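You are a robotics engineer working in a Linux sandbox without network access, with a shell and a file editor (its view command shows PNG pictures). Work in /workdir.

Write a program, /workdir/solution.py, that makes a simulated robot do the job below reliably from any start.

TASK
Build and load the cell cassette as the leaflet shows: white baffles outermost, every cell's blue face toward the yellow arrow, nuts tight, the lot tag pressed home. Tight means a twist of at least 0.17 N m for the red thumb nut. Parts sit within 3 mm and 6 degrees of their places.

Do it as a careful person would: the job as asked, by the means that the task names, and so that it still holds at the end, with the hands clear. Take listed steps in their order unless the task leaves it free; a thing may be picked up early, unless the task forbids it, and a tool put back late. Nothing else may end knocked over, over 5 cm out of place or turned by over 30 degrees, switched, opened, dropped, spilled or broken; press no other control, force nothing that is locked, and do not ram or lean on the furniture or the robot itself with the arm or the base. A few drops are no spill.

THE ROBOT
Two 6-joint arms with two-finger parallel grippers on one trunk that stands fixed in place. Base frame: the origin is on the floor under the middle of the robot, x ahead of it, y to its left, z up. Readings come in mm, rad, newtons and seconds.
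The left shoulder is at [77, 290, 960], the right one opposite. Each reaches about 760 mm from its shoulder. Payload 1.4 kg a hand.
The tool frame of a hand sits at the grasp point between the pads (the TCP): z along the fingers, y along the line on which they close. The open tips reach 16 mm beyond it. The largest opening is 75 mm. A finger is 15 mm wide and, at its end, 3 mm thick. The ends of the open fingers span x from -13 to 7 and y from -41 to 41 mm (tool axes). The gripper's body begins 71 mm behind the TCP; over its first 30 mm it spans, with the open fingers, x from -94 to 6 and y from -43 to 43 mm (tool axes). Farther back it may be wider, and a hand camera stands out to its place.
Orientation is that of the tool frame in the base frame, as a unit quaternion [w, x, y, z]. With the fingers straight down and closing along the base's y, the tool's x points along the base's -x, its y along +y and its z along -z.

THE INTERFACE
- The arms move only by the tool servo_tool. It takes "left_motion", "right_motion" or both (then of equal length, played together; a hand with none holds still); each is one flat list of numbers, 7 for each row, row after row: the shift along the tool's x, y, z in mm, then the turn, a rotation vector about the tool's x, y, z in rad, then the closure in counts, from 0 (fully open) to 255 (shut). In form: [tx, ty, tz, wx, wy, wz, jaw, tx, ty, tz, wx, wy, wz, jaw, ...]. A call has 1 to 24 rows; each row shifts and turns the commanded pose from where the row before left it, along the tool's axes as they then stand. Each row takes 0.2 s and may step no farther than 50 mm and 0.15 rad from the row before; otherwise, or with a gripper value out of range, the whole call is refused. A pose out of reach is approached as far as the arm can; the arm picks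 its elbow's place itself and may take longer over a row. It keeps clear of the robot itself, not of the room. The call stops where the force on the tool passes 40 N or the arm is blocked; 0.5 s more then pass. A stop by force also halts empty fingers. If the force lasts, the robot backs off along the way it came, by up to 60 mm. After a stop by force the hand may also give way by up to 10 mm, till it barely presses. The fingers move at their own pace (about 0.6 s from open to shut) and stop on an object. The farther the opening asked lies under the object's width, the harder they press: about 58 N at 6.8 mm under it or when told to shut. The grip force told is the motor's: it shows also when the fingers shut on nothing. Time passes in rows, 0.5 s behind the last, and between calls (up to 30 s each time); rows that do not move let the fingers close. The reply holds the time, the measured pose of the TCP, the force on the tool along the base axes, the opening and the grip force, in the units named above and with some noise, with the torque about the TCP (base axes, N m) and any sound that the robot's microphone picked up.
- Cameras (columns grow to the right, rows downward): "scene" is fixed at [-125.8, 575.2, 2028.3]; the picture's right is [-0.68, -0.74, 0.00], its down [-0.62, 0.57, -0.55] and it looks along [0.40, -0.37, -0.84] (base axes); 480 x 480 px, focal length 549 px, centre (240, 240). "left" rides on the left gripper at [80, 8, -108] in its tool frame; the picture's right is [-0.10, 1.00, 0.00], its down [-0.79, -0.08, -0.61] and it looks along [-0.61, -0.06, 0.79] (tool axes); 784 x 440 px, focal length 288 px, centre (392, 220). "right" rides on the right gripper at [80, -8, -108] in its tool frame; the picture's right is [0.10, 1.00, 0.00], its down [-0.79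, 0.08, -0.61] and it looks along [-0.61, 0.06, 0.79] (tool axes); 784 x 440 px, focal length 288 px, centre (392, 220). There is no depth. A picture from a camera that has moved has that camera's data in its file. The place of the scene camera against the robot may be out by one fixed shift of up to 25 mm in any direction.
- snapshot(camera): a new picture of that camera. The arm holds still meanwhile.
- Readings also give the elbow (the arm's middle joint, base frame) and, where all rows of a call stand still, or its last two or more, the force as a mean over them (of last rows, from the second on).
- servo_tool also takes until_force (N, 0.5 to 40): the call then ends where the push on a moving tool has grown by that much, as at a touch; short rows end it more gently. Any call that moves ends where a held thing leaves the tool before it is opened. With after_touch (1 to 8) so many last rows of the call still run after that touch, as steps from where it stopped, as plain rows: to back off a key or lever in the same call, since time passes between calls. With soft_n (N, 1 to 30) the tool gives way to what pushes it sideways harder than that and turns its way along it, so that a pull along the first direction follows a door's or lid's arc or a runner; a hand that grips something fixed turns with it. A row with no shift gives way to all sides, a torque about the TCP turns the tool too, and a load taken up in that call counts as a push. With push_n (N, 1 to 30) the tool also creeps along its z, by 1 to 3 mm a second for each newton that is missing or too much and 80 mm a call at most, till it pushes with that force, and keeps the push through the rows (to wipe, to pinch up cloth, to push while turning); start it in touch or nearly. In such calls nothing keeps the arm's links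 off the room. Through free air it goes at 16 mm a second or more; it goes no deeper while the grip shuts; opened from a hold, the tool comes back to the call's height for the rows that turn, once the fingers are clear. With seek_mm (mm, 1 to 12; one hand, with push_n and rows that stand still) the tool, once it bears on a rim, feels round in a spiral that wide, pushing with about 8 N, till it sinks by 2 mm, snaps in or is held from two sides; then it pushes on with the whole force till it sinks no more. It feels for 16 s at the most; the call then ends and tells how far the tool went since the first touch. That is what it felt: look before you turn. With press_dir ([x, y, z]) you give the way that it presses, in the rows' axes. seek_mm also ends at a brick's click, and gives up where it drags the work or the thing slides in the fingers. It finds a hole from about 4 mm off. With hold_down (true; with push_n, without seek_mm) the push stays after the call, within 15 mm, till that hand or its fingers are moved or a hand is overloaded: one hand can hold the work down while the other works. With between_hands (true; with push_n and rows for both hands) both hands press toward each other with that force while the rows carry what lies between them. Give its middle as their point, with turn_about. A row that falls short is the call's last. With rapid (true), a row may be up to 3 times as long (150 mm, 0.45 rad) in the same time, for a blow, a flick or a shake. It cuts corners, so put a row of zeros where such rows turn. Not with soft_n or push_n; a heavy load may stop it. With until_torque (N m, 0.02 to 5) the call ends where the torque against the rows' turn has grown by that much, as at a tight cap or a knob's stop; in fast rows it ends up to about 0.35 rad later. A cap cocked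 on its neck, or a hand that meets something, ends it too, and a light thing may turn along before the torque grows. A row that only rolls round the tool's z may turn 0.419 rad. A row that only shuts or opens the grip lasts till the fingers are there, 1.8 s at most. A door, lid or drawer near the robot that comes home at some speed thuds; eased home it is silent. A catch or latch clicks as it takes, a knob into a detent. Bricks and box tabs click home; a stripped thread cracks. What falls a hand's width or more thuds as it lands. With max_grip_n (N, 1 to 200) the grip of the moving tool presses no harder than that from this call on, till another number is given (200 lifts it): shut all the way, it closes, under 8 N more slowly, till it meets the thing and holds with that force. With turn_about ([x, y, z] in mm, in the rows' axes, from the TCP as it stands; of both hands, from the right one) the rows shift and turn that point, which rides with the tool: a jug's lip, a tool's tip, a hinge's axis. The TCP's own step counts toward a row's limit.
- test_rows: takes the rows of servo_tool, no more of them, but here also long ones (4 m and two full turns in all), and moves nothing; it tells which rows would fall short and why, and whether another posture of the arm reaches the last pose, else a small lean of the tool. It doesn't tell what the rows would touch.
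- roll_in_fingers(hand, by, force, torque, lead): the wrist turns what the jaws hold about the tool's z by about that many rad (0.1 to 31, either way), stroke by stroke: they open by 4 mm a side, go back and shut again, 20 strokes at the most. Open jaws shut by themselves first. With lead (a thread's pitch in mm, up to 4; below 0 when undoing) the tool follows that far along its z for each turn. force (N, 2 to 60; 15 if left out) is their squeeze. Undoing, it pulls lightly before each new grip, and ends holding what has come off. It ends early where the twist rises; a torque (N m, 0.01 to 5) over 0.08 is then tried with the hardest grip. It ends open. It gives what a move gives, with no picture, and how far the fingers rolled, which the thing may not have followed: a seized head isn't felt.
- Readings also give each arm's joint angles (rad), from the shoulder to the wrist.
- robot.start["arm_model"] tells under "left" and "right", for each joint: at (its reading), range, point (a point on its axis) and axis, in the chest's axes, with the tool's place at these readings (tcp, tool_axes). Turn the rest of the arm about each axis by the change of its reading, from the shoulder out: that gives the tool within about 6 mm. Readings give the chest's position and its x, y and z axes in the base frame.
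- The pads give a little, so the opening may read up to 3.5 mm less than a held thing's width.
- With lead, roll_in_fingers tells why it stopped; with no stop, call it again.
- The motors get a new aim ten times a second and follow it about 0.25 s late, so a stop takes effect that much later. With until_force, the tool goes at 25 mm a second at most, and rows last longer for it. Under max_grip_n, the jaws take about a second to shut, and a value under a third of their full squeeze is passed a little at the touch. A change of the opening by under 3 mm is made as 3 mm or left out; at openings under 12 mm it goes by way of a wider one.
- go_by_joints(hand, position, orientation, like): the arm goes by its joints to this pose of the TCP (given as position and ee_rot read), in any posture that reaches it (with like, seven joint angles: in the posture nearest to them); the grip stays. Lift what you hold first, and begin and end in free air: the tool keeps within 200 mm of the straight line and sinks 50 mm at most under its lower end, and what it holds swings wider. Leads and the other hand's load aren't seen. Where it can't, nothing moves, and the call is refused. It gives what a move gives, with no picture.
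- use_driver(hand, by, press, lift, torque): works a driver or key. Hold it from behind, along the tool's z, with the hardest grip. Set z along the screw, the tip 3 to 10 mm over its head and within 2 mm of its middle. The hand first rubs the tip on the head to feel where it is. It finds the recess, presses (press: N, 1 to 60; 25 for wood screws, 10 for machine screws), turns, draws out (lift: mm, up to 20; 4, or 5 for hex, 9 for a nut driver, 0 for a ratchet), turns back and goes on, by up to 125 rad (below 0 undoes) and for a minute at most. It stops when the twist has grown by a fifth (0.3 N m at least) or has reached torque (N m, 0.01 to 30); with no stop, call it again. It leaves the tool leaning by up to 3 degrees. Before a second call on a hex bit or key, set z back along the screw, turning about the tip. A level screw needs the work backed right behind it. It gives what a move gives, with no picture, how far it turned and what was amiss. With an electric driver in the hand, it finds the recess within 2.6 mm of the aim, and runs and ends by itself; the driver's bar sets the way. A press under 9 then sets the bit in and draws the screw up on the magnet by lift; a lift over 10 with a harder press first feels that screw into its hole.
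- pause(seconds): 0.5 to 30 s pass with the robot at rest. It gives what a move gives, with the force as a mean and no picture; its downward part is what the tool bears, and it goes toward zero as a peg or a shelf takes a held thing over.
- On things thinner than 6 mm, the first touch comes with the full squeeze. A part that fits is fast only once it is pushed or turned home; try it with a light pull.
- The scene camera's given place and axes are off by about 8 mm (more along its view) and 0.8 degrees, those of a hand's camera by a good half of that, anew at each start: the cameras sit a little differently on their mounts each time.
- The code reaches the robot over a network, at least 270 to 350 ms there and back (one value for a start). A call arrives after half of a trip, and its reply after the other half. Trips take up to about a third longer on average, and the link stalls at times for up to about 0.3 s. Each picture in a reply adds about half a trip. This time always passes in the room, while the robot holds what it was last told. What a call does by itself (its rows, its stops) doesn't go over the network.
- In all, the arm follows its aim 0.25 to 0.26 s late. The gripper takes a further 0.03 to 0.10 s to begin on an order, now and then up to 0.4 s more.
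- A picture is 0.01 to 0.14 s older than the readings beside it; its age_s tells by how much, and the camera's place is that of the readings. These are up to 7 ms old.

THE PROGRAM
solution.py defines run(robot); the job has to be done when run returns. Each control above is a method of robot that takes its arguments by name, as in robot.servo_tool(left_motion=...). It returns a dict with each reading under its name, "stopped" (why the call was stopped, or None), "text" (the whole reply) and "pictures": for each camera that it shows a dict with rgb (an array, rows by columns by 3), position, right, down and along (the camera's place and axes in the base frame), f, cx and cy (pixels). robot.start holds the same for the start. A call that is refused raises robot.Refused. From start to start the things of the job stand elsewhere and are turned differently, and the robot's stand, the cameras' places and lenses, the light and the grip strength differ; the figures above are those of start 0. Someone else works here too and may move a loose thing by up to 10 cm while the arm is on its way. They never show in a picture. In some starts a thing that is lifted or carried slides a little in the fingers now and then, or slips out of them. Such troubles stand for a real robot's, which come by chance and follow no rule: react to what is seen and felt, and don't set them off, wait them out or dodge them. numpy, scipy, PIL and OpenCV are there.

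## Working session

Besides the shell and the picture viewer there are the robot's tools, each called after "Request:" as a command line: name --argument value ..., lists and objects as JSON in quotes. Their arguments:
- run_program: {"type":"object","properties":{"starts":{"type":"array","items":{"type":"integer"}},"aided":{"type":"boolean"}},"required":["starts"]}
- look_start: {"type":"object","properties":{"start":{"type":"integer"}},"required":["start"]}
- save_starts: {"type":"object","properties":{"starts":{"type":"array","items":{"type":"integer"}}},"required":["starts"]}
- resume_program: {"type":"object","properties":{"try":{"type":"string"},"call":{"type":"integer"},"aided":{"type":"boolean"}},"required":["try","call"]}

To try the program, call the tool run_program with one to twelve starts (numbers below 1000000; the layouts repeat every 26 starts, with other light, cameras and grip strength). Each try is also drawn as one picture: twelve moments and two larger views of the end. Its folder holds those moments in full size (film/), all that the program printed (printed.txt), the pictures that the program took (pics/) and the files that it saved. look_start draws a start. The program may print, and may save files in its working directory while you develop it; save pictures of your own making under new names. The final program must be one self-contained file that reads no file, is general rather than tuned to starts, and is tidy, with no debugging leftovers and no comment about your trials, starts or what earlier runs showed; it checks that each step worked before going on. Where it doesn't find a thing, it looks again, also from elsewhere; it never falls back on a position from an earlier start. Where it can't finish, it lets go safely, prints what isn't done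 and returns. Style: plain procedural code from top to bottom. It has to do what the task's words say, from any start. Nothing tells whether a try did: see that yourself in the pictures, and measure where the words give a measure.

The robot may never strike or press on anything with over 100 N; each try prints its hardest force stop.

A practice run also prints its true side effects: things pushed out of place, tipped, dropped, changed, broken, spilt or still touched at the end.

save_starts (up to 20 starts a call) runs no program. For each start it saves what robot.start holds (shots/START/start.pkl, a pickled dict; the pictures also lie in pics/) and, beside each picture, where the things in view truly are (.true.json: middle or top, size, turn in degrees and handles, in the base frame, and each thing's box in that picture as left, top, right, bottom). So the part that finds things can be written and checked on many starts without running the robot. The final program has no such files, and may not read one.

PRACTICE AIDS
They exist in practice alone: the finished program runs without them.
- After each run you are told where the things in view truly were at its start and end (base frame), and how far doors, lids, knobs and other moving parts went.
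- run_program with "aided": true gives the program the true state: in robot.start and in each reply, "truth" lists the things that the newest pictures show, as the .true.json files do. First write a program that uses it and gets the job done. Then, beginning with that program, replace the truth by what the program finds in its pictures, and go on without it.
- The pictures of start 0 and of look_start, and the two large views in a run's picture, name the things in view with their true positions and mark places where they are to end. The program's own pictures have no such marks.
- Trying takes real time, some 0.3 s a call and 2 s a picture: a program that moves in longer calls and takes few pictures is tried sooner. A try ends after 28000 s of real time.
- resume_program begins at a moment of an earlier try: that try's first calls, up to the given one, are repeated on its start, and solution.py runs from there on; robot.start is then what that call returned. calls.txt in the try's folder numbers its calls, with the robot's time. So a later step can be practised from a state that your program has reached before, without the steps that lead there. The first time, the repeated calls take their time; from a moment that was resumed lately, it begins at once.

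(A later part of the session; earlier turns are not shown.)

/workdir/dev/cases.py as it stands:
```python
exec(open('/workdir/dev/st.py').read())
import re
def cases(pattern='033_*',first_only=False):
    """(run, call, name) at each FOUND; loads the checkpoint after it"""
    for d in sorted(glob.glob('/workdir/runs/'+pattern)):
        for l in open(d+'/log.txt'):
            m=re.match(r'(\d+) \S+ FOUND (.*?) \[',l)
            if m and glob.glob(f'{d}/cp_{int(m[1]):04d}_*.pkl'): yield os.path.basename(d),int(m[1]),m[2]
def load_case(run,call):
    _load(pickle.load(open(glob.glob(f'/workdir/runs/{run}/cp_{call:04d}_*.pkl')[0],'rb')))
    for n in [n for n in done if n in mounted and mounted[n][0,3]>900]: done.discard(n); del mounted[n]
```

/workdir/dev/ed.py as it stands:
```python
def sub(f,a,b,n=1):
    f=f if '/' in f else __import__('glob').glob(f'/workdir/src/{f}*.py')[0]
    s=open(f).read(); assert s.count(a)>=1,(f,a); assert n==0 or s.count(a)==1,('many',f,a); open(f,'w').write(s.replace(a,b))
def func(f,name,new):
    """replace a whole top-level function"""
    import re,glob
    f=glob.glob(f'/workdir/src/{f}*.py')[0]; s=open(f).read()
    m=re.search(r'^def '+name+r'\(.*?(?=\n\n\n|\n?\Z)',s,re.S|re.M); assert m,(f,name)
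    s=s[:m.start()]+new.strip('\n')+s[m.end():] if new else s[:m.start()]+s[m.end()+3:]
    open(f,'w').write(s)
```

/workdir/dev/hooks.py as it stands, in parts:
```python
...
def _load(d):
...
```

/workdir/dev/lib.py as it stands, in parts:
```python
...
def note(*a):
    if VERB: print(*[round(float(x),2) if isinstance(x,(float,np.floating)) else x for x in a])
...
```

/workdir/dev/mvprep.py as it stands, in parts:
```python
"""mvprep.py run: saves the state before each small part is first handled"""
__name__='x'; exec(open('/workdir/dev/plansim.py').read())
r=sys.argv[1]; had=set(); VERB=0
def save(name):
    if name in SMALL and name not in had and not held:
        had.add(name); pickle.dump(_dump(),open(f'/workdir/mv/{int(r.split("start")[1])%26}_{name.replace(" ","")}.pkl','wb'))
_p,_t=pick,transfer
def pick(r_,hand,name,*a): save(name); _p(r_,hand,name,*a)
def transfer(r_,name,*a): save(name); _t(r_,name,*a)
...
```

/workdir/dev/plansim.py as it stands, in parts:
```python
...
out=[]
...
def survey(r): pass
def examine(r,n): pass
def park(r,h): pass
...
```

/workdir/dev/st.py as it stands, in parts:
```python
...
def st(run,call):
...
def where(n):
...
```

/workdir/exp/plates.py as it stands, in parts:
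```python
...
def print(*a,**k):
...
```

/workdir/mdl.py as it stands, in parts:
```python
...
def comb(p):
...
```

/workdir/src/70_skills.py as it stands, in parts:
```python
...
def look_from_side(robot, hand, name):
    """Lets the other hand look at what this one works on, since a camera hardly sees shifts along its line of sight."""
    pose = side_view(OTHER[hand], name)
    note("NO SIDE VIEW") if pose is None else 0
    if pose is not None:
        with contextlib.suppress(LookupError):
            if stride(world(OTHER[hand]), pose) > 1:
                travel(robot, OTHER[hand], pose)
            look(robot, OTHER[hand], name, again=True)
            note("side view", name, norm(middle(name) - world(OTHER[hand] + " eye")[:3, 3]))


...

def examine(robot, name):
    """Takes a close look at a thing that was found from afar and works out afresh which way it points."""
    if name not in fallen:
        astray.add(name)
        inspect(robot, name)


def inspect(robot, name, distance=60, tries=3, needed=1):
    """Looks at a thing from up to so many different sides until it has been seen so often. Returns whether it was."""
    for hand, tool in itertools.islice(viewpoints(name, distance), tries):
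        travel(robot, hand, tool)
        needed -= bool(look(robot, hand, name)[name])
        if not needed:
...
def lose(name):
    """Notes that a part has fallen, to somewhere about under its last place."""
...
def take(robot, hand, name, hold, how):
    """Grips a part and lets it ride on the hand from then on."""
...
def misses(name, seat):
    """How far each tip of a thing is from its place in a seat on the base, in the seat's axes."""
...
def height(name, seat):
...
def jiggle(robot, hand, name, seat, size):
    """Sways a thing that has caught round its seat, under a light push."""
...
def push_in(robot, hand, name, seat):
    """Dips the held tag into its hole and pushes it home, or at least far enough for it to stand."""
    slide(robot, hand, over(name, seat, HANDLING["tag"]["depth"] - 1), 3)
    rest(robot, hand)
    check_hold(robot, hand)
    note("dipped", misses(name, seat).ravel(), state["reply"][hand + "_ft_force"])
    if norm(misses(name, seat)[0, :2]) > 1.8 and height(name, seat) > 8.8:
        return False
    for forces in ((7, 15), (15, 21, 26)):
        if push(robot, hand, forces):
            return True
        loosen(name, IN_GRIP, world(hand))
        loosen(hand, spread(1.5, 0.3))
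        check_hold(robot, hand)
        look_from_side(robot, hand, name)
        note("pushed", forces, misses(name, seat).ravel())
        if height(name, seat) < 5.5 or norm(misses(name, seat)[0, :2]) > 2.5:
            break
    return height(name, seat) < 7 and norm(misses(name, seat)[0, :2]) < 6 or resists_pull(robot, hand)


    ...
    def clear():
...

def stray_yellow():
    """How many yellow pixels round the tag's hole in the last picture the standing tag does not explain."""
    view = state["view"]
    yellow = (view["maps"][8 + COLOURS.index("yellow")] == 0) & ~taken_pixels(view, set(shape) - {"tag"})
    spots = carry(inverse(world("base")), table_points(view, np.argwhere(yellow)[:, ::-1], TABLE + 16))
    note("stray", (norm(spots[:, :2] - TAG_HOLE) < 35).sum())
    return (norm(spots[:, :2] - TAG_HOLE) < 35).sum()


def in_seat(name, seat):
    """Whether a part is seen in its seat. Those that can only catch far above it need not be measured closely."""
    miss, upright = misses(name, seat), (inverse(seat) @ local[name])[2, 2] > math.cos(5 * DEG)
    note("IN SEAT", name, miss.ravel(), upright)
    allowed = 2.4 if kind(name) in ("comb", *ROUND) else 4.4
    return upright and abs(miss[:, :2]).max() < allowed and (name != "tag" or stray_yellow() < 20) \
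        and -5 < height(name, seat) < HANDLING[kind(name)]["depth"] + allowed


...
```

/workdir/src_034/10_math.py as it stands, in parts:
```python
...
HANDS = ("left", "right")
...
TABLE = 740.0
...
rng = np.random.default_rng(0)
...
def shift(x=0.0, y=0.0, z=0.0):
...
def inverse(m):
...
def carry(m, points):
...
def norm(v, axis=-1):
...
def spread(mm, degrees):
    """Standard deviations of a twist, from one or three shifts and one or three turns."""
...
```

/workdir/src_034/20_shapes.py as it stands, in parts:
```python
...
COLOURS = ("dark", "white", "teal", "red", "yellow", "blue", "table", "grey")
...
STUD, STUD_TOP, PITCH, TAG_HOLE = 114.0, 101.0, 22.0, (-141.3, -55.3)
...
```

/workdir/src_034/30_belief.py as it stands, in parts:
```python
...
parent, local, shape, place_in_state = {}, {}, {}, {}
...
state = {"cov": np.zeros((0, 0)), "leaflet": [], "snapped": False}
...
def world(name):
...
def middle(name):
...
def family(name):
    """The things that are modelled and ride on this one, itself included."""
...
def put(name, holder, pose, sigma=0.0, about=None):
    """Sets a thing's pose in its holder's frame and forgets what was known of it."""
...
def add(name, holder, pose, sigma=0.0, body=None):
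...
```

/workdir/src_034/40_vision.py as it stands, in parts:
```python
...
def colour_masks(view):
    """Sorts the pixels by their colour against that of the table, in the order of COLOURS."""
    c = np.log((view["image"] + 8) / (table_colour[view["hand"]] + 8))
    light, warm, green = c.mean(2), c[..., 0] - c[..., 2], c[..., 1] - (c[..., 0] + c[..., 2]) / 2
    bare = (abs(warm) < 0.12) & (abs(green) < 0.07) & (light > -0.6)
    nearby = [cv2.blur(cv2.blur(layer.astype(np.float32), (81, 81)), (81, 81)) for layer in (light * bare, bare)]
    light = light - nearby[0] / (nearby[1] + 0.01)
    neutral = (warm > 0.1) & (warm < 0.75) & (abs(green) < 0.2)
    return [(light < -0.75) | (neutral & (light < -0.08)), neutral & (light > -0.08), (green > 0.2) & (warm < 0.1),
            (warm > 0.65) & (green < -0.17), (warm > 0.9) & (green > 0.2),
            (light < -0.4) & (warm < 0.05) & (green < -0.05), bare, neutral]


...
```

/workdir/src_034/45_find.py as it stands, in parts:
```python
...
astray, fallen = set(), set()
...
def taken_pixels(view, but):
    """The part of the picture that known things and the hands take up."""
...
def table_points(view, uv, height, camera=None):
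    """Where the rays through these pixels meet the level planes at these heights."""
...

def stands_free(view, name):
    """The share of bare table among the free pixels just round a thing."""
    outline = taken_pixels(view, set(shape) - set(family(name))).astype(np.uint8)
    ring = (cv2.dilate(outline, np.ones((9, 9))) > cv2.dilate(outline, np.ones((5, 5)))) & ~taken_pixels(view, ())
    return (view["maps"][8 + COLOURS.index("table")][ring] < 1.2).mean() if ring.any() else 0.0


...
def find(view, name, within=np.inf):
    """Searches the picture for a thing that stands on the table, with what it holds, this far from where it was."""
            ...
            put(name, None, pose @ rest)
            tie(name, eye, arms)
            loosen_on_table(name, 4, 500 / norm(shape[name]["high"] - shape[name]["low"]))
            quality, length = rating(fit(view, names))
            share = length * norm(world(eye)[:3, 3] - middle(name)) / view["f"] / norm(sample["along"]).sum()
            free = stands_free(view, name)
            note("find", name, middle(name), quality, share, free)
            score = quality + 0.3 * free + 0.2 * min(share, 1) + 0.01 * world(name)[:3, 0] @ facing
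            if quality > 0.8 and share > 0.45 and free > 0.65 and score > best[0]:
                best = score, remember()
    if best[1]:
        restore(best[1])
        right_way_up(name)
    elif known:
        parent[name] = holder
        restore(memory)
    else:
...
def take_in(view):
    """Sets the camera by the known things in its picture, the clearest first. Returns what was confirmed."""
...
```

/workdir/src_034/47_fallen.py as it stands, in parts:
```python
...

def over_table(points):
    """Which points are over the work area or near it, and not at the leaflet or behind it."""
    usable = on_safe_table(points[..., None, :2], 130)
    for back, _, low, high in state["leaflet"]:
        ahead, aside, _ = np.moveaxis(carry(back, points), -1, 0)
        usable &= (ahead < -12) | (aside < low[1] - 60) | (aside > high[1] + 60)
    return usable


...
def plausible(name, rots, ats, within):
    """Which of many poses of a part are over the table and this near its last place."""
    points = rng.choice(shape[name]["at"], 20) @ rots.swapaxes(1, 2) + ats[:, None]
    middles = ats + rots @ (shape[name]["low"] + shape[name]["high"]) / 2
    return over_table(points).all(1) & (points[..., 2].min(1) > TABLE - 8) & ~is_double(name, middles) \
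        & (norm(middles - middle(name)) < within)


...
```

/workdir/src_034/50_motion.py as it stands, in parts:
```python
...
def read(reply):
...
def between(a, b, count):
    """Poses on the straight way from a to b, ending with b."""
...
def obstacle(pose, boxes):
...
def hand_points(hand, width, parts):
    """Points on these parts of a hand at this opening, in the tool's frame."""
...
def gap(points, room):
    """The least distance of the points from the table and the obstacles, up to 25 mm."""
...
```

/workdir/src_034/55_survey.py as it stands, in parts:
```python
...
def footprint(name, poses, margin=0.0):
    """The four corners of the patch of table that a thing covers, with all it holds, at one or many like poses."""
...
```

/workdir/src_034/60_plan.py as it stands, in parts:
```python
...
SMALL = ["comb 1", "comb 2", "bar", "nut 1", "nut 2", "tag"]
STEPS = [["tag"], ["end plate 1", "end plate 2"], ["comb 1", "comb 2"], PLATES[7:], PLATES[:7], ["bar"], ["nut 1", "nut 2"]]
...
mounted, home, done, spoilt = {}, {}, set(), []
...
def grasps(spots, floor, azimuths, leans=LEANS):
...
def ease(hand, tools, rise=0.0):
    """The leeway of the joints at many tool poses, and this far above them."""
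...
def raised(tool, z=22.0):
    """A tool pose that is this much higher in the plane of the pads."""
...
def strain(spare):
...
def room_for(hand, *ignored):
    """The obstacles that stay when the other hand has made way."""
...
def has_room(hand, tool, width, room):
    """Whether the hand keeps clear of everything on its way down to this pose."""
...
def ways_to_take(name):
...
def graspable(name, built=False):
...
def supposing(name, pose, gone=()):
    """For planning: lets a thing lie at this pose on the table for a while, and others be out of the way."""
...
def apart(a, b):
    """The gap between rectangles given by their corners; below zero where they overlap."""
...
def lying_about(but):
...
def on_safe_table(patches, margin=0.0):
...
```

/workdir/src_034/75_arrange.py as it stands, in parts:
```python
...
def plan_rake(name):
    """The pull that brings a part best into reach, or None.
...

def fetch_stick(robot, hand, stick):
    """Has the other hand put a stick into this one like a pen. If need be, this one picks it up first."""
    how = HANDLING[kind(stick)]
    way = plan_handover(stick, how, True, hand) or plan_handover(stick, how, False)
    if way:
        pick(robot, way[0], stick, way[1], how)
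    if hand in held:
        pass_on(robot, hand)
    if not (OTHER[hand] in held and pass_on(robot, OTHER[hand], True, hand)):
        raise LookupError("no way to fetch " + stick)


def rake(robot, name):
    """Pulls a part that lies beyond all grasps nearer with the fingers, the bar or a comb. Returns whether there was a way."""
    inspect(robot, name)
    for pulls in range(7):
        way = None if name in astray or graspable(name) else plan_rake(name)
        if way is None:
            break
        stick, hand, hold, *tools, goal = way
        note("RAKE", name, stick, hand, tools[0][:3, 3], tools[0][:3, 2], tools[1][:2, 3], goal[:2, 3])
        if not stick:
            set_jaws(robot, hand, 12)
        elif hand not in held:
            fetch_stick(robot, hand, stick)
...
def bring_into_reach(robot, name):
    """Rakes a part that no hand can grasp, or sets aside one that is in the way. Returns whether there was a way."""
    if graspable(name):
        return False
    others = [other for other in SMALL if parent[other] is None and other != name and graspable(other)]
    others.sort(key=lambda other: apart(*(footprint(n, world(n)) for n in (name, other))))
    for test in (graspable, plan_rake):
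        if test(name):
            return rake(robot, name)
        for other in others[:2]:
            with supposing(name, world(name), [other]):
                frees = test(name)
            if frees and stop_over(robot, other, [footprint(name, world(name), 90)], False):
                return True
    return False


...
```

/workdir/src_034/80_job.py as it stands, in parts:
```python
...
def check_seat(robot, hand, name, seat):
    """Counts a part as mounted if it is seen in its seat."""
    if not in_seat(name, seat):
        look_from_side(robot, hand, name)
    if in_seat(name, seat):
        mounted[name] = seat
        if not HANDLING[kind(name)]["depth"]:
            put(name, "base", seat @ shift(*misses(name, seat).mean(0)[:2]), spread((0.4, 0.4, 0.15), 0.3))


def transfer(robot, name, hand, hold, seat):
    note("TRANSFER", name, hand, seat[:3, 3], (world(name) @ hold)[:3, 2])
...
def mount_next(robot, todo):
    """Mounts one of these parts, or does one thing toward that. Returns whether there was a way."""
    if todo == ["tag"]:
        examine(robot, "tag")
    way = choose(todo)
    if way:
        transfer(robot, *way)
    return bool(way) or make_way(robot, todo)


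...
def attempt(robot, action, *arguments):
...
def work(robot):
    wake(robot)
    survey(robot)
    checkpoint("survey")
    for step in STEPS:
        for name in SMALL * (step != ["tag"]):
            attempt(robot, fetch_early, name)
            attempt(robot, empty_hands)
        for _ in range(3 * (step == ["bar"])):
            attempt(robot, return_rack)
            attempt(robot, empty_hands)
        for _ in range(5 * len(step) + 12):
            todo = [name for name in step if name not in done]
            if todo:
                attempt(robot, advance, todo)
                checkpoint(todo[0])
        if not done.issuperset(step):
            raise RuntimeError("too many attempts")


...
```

View /workdir/v/a.png

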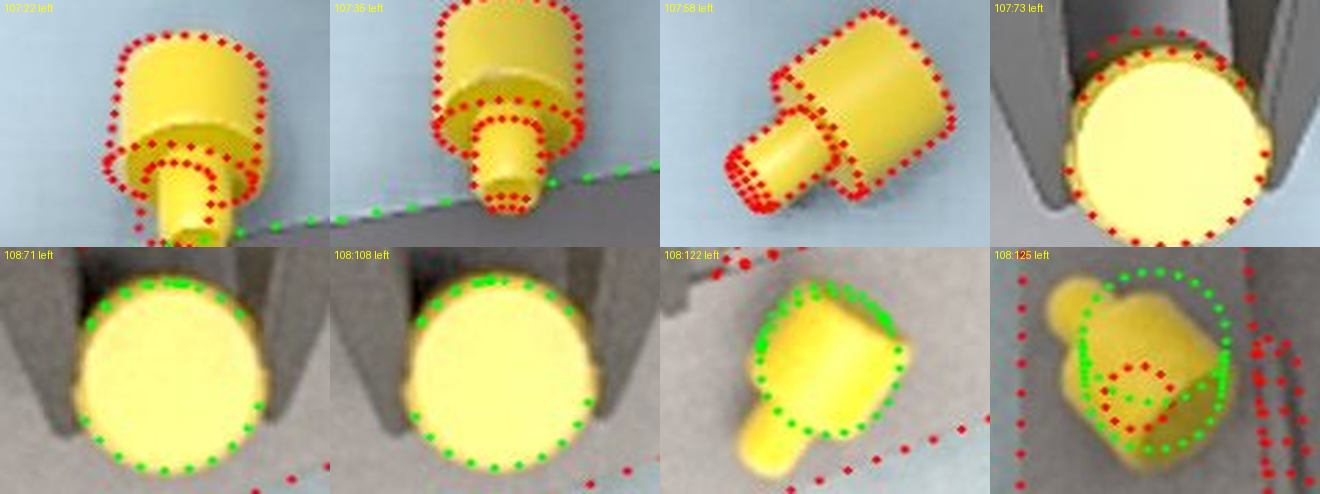

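```bash
cd /workdir; for s in $(seq 105 115); do echo "== $s $(awk '/TRANSFER end plate/{exit} {print}' runs/034_start$s/log.txt | grep -E 'TRANSFER tag|dipped|pushed|NO SIDE|side view|pull|IN SEAT|PRESSED|snap' | sed -E 's/ +/ /g; s/\[ /[/g' | cut -d' ' -f3- | sed -E 's/TRANSFER tag (l|r)[a-z]* .*16. \] \[.* (.*)\]/T\1\2/; s/NO SIDE VIEW/NO/; s/side view tag ([0-9]+).*/s\1/; s/dipped (\[[^]]*\]).*/d\1/; s/push ([0-9]+).*snap.*/SNAP\1/; s/pushed \([^)]*\)/p/; s/IN SEAT tag/in/; s/PRESSED True True.*/PR/; s/pull.*/pull/; s/([0-9]\.[0-9])[0-9]/\1/g; s/ True//' | xargs)"; done; cat /tmp/prep.out | wc -l
```

```text
== 105 Tl-0.8 s343 d[0.5 -0.2 8.9] s344 p [0.3 -0.2 5.2] in [-0.0 0.1 5.3 ] in [-0.0 0.1 5.3 ] TEXT servo_tool heard: snap SNAP19 s344 PR
== 106 Tl-0.6 s355 d[1.4 1.8 9.7] s350 d[2.5 -0.6 8.2] s353 p [2.8 -0.7 3.9] in [1.4 -0.2 4.1] in [1.4 -0.2 4.1] TEXT servo_tool heard: snap SNAP30 s379 PR
== 107 Tl-0.7 s352 d[0.3 -0.7 8.4 ] s352 p [0.2 -0.2 4.8] in [0.0 0.1 4.5] in [0.0 0.1 4.5] TEXT servo_tool heard: snap SNAP25 s352 PR
== 108 Tl-0.6 NO d[-1.6 1.4 7.7] NO p [-2.0 1.5 7.6] pull s415 d[-0.6 0.9 7.1] NO p [-0.6 0.9 7.0] NO p [-0.6 1.0 6.9] in [-2.2 0.6 6.6] NO in [-2.2 0.6 6.6] Tl-0.7 in [18.0 8.8 8.7] False s410 in [18.7 8.5 7.2] False Tl-0.6 s349 d[-0.3 0.1 8.0] s354 p [-1.8 0.3 9.2] s354 p [-0.4 0.2 9.5 ] pull s347 d[-0.4 -1.0 9.0] s353 p [-2.1 -1.0 9.3] s353 p [-1.2 -1.1 9.4] pull s350 d[-0.5 0.3 9.1] s353 p [-1.6 0.2 9.2] s353 p [-2.0 0.2 9.2] pull s349 d[-0.5 1.2 9.2] s354 p [-0.3 1.3 9.2] s354 p [-0.9 1.3 9.2] pull s346 d[-0.5 -0.0 9.0] s353 p [-3.1 -0.3 9.5] pull s347 d[0.6 0.0 8.9] s354 p [0.5 -0.0 4.9] in [0.1 -0.5 4.7] in [0.1 -0.5 4.7] TEXT servo_tool heard: snap SNAP19 s361 PR
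== 109 Tl-0.8 Tl-0.8 s337 d[1.1 0.0 8.4] TEXT servo_tool heard: snap SNAP15 in [0.3 -0.2 0.4] in [0.3 -0.2 0.4]
== 110 Tl-0.8 s353 d[0.2 -0.5 8.8] s358 p [-0.5 0.0 5.4] in [0.0 -0.3 5.1] in [0.0 -0.3 5.1] TEXT servo_tool heard: snap SNAP25 s358 PR
== 111 Tr-0.8 s416 d[0. 0.8 9.3] s423 p [-0.7 -0.2 4.5] in [1.8 -0.1 4.4] in [1.8 -0.1 4.4] TEXT servo_tool heard: snap SNAP25 s359 PR
== 112 Tl-0.8 s363 d[0.0 -0.3 9.4] TEXT servo_tool heard: snap SNAP15 in [-0.0 -0.2 0.3] in [-0.0 -0.2 0.3]
== 113 Tl-0.8 s365 d[0.7 0.1 8.8] s372 p [0.1 0.3 4.3] in [0.3 -0.4 4.8 ] in [0.3 -0.4 4.8 ] TEXT servo_tool heard: snap SNAP19 s374 PR
== 114 Tl-0.8 s356 d[-0.3 0. 9.4] s387 p [1.0 0.3 4. ] in [0.5 0.2 4.8] in [0.5 0.2 4.8] TEXT servo_tool heard: snap SNAP25 s352 PR
== 115 Tl-0.8 s346 d[0.9 -0.1 8.4] s349 p [0.2 -0.1 5.1] in [0.1 -0.2 5.0] in [0.1 -0.2 5.0] TEXT servo_tool heard: snap SNAP19 s353 PR
2
```

```bash
cd /workdir; export OMP_NUM_THREADS=1 OPENBLAS_NUM_THREADS=1; cat > /tmp/e6.py <<'EOF'
exec(open('/workdir/dev/ed.py').read())
sub('40','(warm > 0.9) & (green > 0.2),','(warm > 0.9 - 0.2 * (light > 0.15)) & (green > 0.2 - 0.05 * (light > 0.15)),')
sub('70','''        if height(name, seat) < 5.5 or norm(misses(name, seat)[0, :2]) > 2.5:
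            break
    return height(name, seat) < 7 and''','''        if height(name, seat) < 5.5 or norm(misses(name, seat)[0, :2]) > 3.5:
            break
        if len(forces) == 2 and height(name, seat) > 6.5:
            jiggle(robot, hand, name, seat, 3.0)
    return height(name, seat) < 6.2 and''')
sub('80','''spread((0.4, 0.4, 0.15), 0.3))
''','''spread((0.4, 0.4, 0.15), 0.3))
    elif name == "tag" and has_toppled():
        lose(name)
''')
func('70','stray_yellow','''
def has_toppled():
    """Whether the last picture shows yellow round the tag's hole that a standing tag does not explain."""
    view = state["view"]
    yellow = (view["maps"][8 + COLOURS.index("yellow")] == 0) & ~taken_pixels(view, set(shape) - {"tag"})
    spots = carry(inverse(world("base")), table_points(view, np.argwhere(yellow)[:, ::-1], TABLE + 16))
    note("stray", (norm(spots[:, :2] - TAG_HOLE) < 35).sum())
    return (norm(spots[:, :2] - TAG_HOLE) < 35).sum() >= 20
''')
sub('70','(name != "tag" or stray_yellow() < 20)','not (name == "tag" and has_toppled())')
func('70','examine','''
def examine(robot, name):
    """Takes a close look at a part that was found from afar and works out afresh which way it points.

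    If it does not lie flat on the table, it will be sought like a fallen one. Returns whether it is made out.
    """
    if name not in fallen and parent[name] is None:
        astray.add(name)
        if not inspect(robot, name):
            fallen.add(name)
    return name not in astray
''')
sub('80','''    if todo == ["tag"]:
        examine(robot, "tag")
''','''    if todo == ["tag"] and not examine(robot, "tag"):
        return True
''')
sub('45','''    """The share of bare table among the free pixels just round a thing."""
    outline = taken_pixels(view, set(shape) - set(family(name))).astype(np.uint8)
    ring = (cv2.dilate(outline, np.ones((9, 9))) > cv2.dilate(outline, np.ones((5, 5)))) & ~taken_pixels(view, ())
    return (view["maps"][8 + COLOURS.index("table")][ring] < 1.2).mean() if ring.any() else 0.0
''','''    """The share of bare table among the pixels just round a thing that neither other things nor the leaflet take."""
    outline = taken_pixels(view, set(shape) - set(family(name))).astype(np.uint8)
    ring = (cv2.dilate(outline, np.ones((9, 9))) > cv2.dilate(outline, np.ones((5, 5)))) & ~taken_pixels(view, ())
    ring[ring] = before_leaflet(table_points(view, np.argwhere(ring)[:, ::-1], TABLE))
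    return (view["maps"][8 + COLOURS.index("table")][ring] < 1.2).mean() if ring.any() else 0.0
''')
sub('45','def stands_free(view, name):','''def before_leaflet(points, margin=12):
    """Which points are neither at the leaflet nor behind it."""
    free = np.ones(points.shape[:-1], bool)
    for back, _, low, high in state["leaflet"]:
        ahead, aside, _ = np.moveaxis(carry(back, points), -1, 0)
        free &= (ahead < -margin) | (aside < low[1] - 60) | (aside > high[1] + 60)
    return free


def stands_free(view, name):''')
sub('45','if quality > 0.8 and share > 0.45 and free > 0.65 and score > best[0]:','if quality > 0.8 and share > 0.45 and free > (0.35 if known and quality > 0.88 else 0.65) and score > best[0]:')
func('47','over_table','''
def over_table(points, margin=12):
    """Which points are over the work area or near it."""
    return on_safe_table(points[..., None, :2], 130) & before_leaflet(points, margin)
''')
sub('47','return over_table(points).all(1) &','return over_table(points, 0).all(1) &')
EOF
python /tmp/e6.py; cat > /tmp/t8.py <<'EOF'
exec(open('/workdir/dev/st.py').read())
for run,name,cs in (('034_start104','tag',(30,32,86,88,92,94,103,132)),('034_start115','tag',(22,)),('034_start115','nut 1',(168,171,175,177))):
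    for c in cs:
        v=st(run,c); astray.add(name); take_in(v); ok=find(v,name); print(run,c,ok,middle(name).round(),round(stands_free(v,name),2))
EOF
timeout 400 python /tmp/t8.py; cat /tmp/prep.out | wc -l
```

```text
034_start104 30 False [622. 311. 748.] 0.55
034_start104 32 True [624. 315. 748.] 0.76
034_start104 86 True [624. 315. 748.] 1.0
034_start104 88 True [624. 314. 748.] 1.0
034_start104 92 True [624. 314. 748.] 0.68
034_start104 94 True [624. 314. 748.] 1.0
034_start104 103 False [624. 314. 748.] 0.25
034_start104 132 True [625. 314. 748.] 0.72
034_start115 22 False [620. 405. 748.] 0.61
034_start115 168 False [ 684. -260.  747.] 0.0
034_start115 171 False [ 684. -260.  747.] 0.0
034_start115 175 False [ 684. -260.  747.] 0.0
034_start115 177 True [ 695. -262.  747.] 1.0
8
```

```bash
cd /workdir; export OMP_NUM_THREADS=1 OPENBLAS_NUM_THREADS=1; cat > dev/mvsim.py <<'EOF'
"""mvsim.py n file[:k,k] ... : someone moves a small part; can it still be picked up?"""
__name__='x'; exec(open('/workdir/dev/plansim.py').read())
VERB=int(os.environ.get('V',0)); where0={}
_p,_t=pick,transfer
def pick(r_,hand,name,*a):
    if name==target: raise StopIteration
    _p(r_,hand,name,*a)
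def transfer(r_,name,*a):
    if name==target: raise StopIteration
    _t(r_,name,*a)
def examine(r,n): return True
def place(f,k):
    global target
    _load(pickle.load(open(f,'rb'))); target=[n for n in SMALL if n.replace(' ','') in f][0]; r=np.random.default_rng([k,int(os.path.basename(f).split('_')[0]),SMALL.index(target)])
    for _ in range(200):
        a=r.uniform(0,2*math.pi); d=r.uniform(50,100); pose=shift(d*math.cos(a),d*math.sin(a))@world(target); fp=footprint(target,pose)
        pts=np.c_[np.linspace(fp[0],fp[2],20).tolist()+np.linspace(fp[1],fp[3],20).tolist(),np.full(40,TABLE)]
        ok=all(apart(fp,footprint(o,world(o)))>4 for o in lying_about(target)) and fp[:,0].min()>state['table'][0][0]-10
        for back,boxes,_,_ in state['leaflet']:
            q=carry(back,pts); ok=ok and ((q[:,0]<-10)|(q[:,1]<boxes[0,0,1]+5)|(q[:,1]>boxes[0,1,1]-5)).all()
        if ok: put(target,None,pose); return True
    return False
def finish():
    for step in STEPS:
        if done.issuperset(step): continue
        for name in SMALL*(step!=['tag']): attempt(None,fetch_early,name); attempt(None,empty_hands)
        for _ in range(5*len(step)+12):
            todo=[n for n in step if n not in done]
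            if todo: attempt(None,advance,todo)
        if not done.issuperset(step): raise RuntimeError('too many')
if sys.argv[1].isdigit():
  for f in sys.argv[2:]:
    f,_,ks=f.partition(':')
    for k in map(int,ks.split(',')) if ks else range(int(sys.argv[1])):
        if not place(f,k): continue
        out.clear(); t=time.time(); w=where(target)
        if target in ('tag',) or not done.issuperset(sum(STEPS[:[target in s for s in STEPS].index(True)],[])): easy=False
        try: finish(); res='?'
        except StopIteration: res='OK'
        except RuntimeError as e: res='FAIL '+str(e)
        near=sorted((round(float(apart(*(footprint(n,world(n)) for n in (target,o))))),o) for o in lying_about(target))[:2]
        print(os.path.basename(f)[:-4]+f':{k}',res,w,round(time.time()-t),'s',near if res!='OK' else '',' | '.join(out)[:200],flush=True)
EOF
sleep 480; cat /tmp/prep.out | xargs; ls mv | wc -l
```

```text
034_start104 ok 034_start105 ok 034_start107 ok 034_start106 ok 034_start109 ok 034_start110 too many attempts 034_start111 too many attempts 034_start112 too many attempts 034_start113 too many attempts 034_start114 too many attempts 034_start115 too many attempts 033_start90 too many attempts 028_start13 too many attempts 029_start14 too many attempts 027_start15 too many attempts 027_start16 too many attempts 027_start17 too many attempts 027_start18 too many attempts 034_start108 ok 027_start19 too many attempts 033_start98 too many attempts 028_start21 too many attempts 028_start22 too many attempts 033_start101 too many attempts 029_start24 too many attempts 033_start103 too many attempts
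36
```

```bash
cd /workdir; export OMP_NUM_THREADS=1 OPENBLAS_NUM_THREADS=1; sed -i 's/^def examine(r,n): pass/def examine(r,n): return True/' dev/plansim.py; grep many /tmp/prep.out | cut -d' ' -f1 > /tmp/lay2.txt; cat /tmp/lay2.txt | timeout 570 xargs -P2 -n1 timeout 300 python dev/mvprep.py 2>&1 | xargs; ls mv | wc -l
```

```text
034_start111 ok 034_start110 ok 034_start113 ok 034_start112 ok 034_start114 ok 034_start115 ok 033_start90 ok 029_start14 ok 028_start13 ok 027_start16 ok 027_start15 ok 027_start18 ok 027_start17 ok 033_start98 ok 027_start19 ok 028_start21 ok 033_start101 ok 028_start22 ok 029_start24 ok 033_start103 ok
156
```

```bash
cd /workdir; export OMP_NUM_THREADS=1 OPENBLAS_NUM_THREADS=1; python - <<'EOF'
s=open('/workdir/dev/mvsim.py').read()
s=s.replace("        if target in ('tag',) or not done.issuperset(sum(STEPS[:[target in s for s in STEPS].index(True)],[])): easy=False\n","        if graspable(target): print(os.path.basename(f)[:-4]+f':{k}','EASY',flush=True); continue\n")
open('/workdir/dev/mvsim.py','w').write(s)
EOF
(ls mv/*tag.pkl | xargs -P2 -n2 python dev/mvsim.py 10 > /tmp/mv_tag.out 2>&1; ls mv/*nut*.pkl | xargs -P2 -n4 python dev/mvsim.py 6 > /tmp/mv_nut.out 2>&1; ls mv/*comb*.pkl mv/*bar.pkl | xargs -P2 -n4 python dev/mvsim.py 5 > /tmp/mv_long.out 2>&1) & 
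sleep 570; cut -d' ' -f2 /tmp/mv_tag.out | sort | uniq -c; grep -v EASY /tmp/mv_tag.out | cut -c1-170
```

```text
    250 EASY
     10 FAIL
12_tag:7 FAIL generator raised StopIteration (302, 407, 22) 7 s [(20, 'block'), (68, 'comb 1')] RAKED tag (300, 374, 22) {}
0_tag:0 FAIL generator raised StopIteration (488, 236, -105) 10 s [(14, 'comb 1'), (19, 'base')] RAKED tag (444, 251, -105) {}
14_tag:0 FAIL generator raised StopIteration (643, 161, 165) 19 s [(33, 'stand'), (93, 'base')] aside comb 2 None->(421, 58, 71) | RAKED tag (592, 148, 165) {}
14_tag:1 FAIL generator raised StopIteration (633, 159, 165) 18 s [(37, 'stand'), (79, 'block')] aside comb 2 None->(388, -47, -93) | RAKED tag (538, 142, 165) {}
16_tag:6 FAIL generator raised StopIteration (402, 149, -133) 9 s [(18, 'base'), (110, 'block')] RAKED tag (367, 143, -133) {}
20_tag:0 FAIL generator raised StopIteration (671, 492, -138) 6 s [(33, 'stand'), (143, 'comb 2')] RAKED tag (589, 466, -138) {}
20_tag:9 FAIL generator raised StopIteration (663, 469, -138) 7 s [(24, 'stand'), (135, 'comb 2')] RAKED tag (592, 457, -138) {}
4_tag:4 FAIL generator raised StopIteration (608, 582, -116) 10 s [(41, 'stand'), (171, 'block')] RAKED tag (568, 565, -116) {}
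0_tag:3 FAIL no way to mount tag (577, 370, -105) 316 s [(14, 'stand'), (52, 'comb 1')] aside bar None->(427, 577, -170) | DRAG base (484, 55, -96)->(390, 17, -110) by ba
0_tag:7 FAIL generator raised StopIteration (542, 227, -105) 7 s [(10, 'base'), (39, 'comb 1')] RAKED tag (507, 234, -105) {}
```

```bash
cd /workdir; export OMP_NUM_THREADS=1 OPENBLAS_NUM_THREADS=1; sed -i "s/except RuntimeError as e: res='FAIL '+str(e)/except RuntimeError as e: res='OK' if 'StopIt' in str(e) else 'FAIL '+str(e)/" dev/mvsim.py; cat > /tmp/t9.py <<'EOF'
import sys; sys.argv=['x','no']
exec(open('/workdir/dev/mvsim.py').read()); exec(open('/workdir/dev/cases.py').read().split('\n',1)[1])
def why(name,hand='left'):
    for how in ways_to_take(name):
        tools=world(name)@how['grasps']; e=ease(hand,tools,22)
        for k in np.flatnonzero(e>0.02):
            f=hand_points(hand,how['jaws'],[hand+p for p in (" finger a"," finger b"," heel a"," heel b")]); o=hand_points(hand,how['jaws'],[hand+p for p in (" carriage"," body"," camera")])
            obs={n:obstacle(world(n),shape[n]['boxes']) for n in shape if n.split()[0] not in HANDS}; obs['leaflet']=state['leaflet'][0]
            P=(tools[k], raised(tools[k], 11), raised(tools[k]) @ shift(z=-30)); bad=[]
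            for lab,pts,lim in (('F',f,1.8),('B',o,7)):
                t=min(gap(carry(p,pts),[]) for p in P)
                if t<=lim: bad.append((lab,'table',round(t,1))); continue
                bad+=[(lab,n,round(float(g),1)) for n,ob in obs.items() for g in [min(gap(carry(p,pts),[ob]) for p in P)] if g<=lim]
            print(how['width'],k,round(float(e[k]),2),tools[k][:3,2].round(2),bad)
load_case('034_start104',130); why('tag'); print(); place('/workdir/mv/0_tag.pkl',3); why('tag')
EOF
timeout 200 python /tmp/t9.py
```

```text
24 5 0.32 [ 0.34 -0.06 -0.94] [('F', 'leaflet', 0.0), ('B', 'leaflet', 0.0)]
24 6 0.76 [ 0.49 -0.09 -0.87] [('F', 'leaflet', 0.0), ('B', 'end plate 1', 1.9), ('B', 'leaflet', 0.0)]
24 7 1.04 [ 0.61 -0.11 -0.79] [('F', 'leaflet', 0.0), ('B', 'end plate 1', 1.1)]
24 8 1.04 [ 0.7  -0.12 -0.71] [('B', 'end plate 1', 0.0)]
24 9 0.89 [ 0.75 -0.13 -0.64] [('B', 'stand', 5.6), ('B', 'end plate 1', 0.0)]

16.6 0 0.17 [ 0.15  0.55 -0.82] [('F', 'end plate 1', 1.1), ('F', 'comb 1', 0.0)]
16.6 1 0.16 [ 0.14  0.53 -0.84] [('F', 'end plate 1', 0.3), ('F', 'comb 1', 0.0)]
16.6 2 0.1 [ 0.09  0.33 -0.94] [('F', 'end plate 1', 0.0)]
16.6 12 0.21 [ 0.  0. -1.] [('F', 'end plate 1', 0.0), ('F', 'end plate 2', 0.0)]
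16.6 13 0.5 [ 0.09  0.33 -0.94] [('F', 'end plate 1', 0.0)]
16.6 14 0.66 [ 0.15  0.55 -0.82] [('F', 'end plate 1', 0.0)]
16.6 15 0.6 [ 0.18  0.67 -0.72] [('F', 'end plate 1', 0.0)]
16.6 16 0.55 [ 0.19  0.71 -0.68] [('F', 'end plate 1', 0.0), ('B', 'base', 5.8)]
16.6 17 0.5 [ 0.19  0.74 -0.64] [('F', 'end plate 1', 0.0), ('B', 'base', 0.0)]
24 4 0.32 [ 0.17 -0.04 -0.98] [('F', 'leaflet', 1.2), ('B', 'leaflet', 5.1)]
24 5 0.73 [ 0.33 -0.09 -0.94] [('B', 'end plate 1', 6.1), ('B', 'end plate 2', 3.2)]
24 6 1.09 [ 0.48 -0.13 -0.87] [('F', 'end plate 2', 0.0), ('B', 'end plate 1', 0.0), ('B', 'end plate 2', 0.0)]
24 7 1.0 [ 0.6  -0.16 -0.79] [('F', 'end plate 1', 0.5), ('F', 'end plate 2', 0.0), ('B', 'end plate 1', 0.0), ('B', 'end plate 2', 0.0)]
24 8 0.88 [ 0.68 -0.18 -0.71] [('F', 'end plate 1', 0.0), ('F', 'end plate 2', 0.0), ('B', 'stand', 1.9), ('B', 'end plate 1', 0.0), ('B', 'end plate 2', 0.0)]
24 9 0.79 [ 0.74 -0.19 -0.64] [('F', 'end plate 1', 0.0), ('F', 'end plate 2', 0.0), ('B', 'stand', 0.0), ('B', 'end plate 1', 0.0), ('B', 'end plate 2', 0.0)]
```

```bash
cd /workdir; export OMP_NUM_THREADS=1 OPENBLAS_NUM_THREADS=1; cat > /tmp/e7.py <<'EOF'
exec(open('/workdir/dev/ed.py').read())
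sub('75','def fetch_stick(robot, hand, stick):','''def plan_nudge(name):
    """A push with the fingertips, in any direction, after which a part that is hemmed in can be grasped, or None.

    Returns the same as plan_rake.
    """
    patch, others = footprint(name, world(name)), np.array([footprint(other, world(other)) for other in lying_about(name)])
    tools, costs = map(np.array, zip(*grasps([(0, 0)], 2.5, range(0, 360, 15))))
    for length, course in itertools.product((45, 75, 110), rng.permutation(16) * math.pi / 8):
        along, sides = np.array([math.cos(course), math.sin(course)]), np.diff(patch[:3], axis=0)
        way = np.array([shift(*along * step) @ world(name) for step in np.linspace(0, length, 6)])
        gaps = apart(footprint(name, way)[:, None], others)
        with supposing(name, way[-1]):
            if (gaps < np.minimum(gaps[0] - 2, 8)).any() or not on_safe_table(footprint(name, way[-1])) or not graspable(name):
                continue
        behind = 0.5 / abs(sides @ along / norm(sides) ** 2).max() + 16
        starts, ends = (shift(*patch.mean(0) + step * along, TABLE) @ tools for step in (-behind, length + 9 - behind))
        for hand in HANDS:
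            spare, room = np.minimum(ease(hand, starts, 25), ease(hand, ends, 25)), room_for(hand, name)
            for k in np.argsort(costs + strain(spare)):
                if spare[k] > 0.05 and has_room(hand, starts[k], 12, room_for(hand)) \\
                        and all(has_room(hand, pose, 12, room) for pose in between(starts[k], ends[k], 4)):
                    return None, hand, None, starts[k], ends[k], way[-1]
    return None


def fetch_stick(robot, hand, stick):''')
sub('75','''def rake(robot, name):
    """Pulls a part that lies beyond all grasps nearer with the fingers, the bar or a comb. Returns whether there was a way."""''','''def rake(robot, name, planner):
    """Slides a part that no grasp reaches with the fingers, the bar or a comb. Returns whether there was a way."""''')
sub('75','graspable(name) else plan_rake(name)','graspable(name) else planner(name)')
sub('75','''    for test in (graspable, plan_rake):
        if test(name):
            return rake(robot, name)''','''    for test in (graspable, plan_rake, plan_nudge):
        if test(name):
            return rake(robot, name, test)''')
EOF
python /tmp/e7.py; cat > /tmp/t10.py <<'EOF'
import sys; sys.argv=['x','no']
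exec(open('/workdir/dev/mvsim.py').read()); exec(open('/workdir/dev/cases.py').read().split('\n',1)[1])
def show(label,name):
    t=time.time(); w=plan_nudge(name); print(label,name,w and (w[1],w[3][:3,3].round(),w[3][:3,2].round(2),(w[5]-world(name))[:2,3].round()),round(time.time()-t),flush=True)
for c in (100,130): load_case('034_start104',c); show(c,'tag')
place('/workdir/mv/0_tag.pkl',3); show('0:3','tag')
for run,call,name in cases():
    load_case(run,call)
    if parent[name] is None and not graspable(name): show(run[9:]+':'+str(call),name)
EOF
timeout 500 python /tmp/t10.py;  cut -d' ' -f2 /tmp/mv_nut.out | sort | uniq -c; grep -e 'FAIL' /tmp/mv_nut.out /tmp/mv_long.out | grep -v StopIt| cut -c1-200
```

```text
100 tag ('left', array([621., 338., 758.]), array([ 0.5 ,  0.5 , -0.71]), array([  0., -45.])) 1
130 tag ('left', array([620., 337., 758.]), array([ 0.5 ,  0.5 , -0.71]), array([  0., -45.])) 1
0:3 tag ('left', array([555., 343., 757.]), array([ 0.  ,  0.5 , -0.87]), array([32., 32.])) 1
101:211 baffle 1 None 1
101:410 cell 4 None 6
101:454 cell 4 None 7
101:516 cell 4 None 4
103:526 cell 3 None 0
78:456 cell 6 ('right', array([ 544., -123.,  759.]), array([ 0.34,  0.  , -0.94]), array([-45.,   0.])) 1
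78:516 cell 4 None 40
79:528 cell 3 None 0
79:604 cell 1 None 0
82:366 cell 3 None 10
84:294 baffle 2 None 0
84:386 cell 2 None 0
84:468 cell 2 None 0
84:608 cell 4 None 2
84:658 cell 4 None 2
85:43 end plate 2 None 2
85:102 end plate 2 ('left', array([599., 266., 759.]), array([ 0.34,  0.  , -0.94]), array([-110.,    0.])) 1
87:43 end plate 2 ('left', array([691., 324., 758.]), array([ 0.71,  0.  , -0.71]), array([-45.,   0.])) 0
87:63 comb 2 None 0
88:323 baffle 1 None 2
88:512 cell 7 None 0
    122 EASY
      4 FAIL
      3 OKgrep: /tmp/mv_long.out: No such file or directory
```

```bash
cd /workdir; grep FAIL /tmp/mv_nut.out /tmp/mv_long.out 2>/dev/null | grep -v StopIt | head; wc -l /tmp/mv_*.out; pgrep -fa mvsim; du -sh runs; df -h . | tail -1; wc -l src/*
```

```text
 130 /tmp/mv_nut.out
 260 /tmp/mv_tag.out
 390 total
5396 xargs -P2 -n4 python dev/mvsim.py 6
2.9G	runs
/dev/vda        252G  4.7G   77G   6% /
   143 src/10_math.py
   140 src/20_shapes.py
   203 src/30_belief.py
   280 src/40_vision.py
   258 src/45_find.py
   139 src/47_fallen.py
   274 src/50_motion.py
   116 src/55_survey.py
   426 src/60_plan.py
   450 src/70_skills.py
   391 src/75_arrange.py
   212 src/80_job.py
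  3032 total
```

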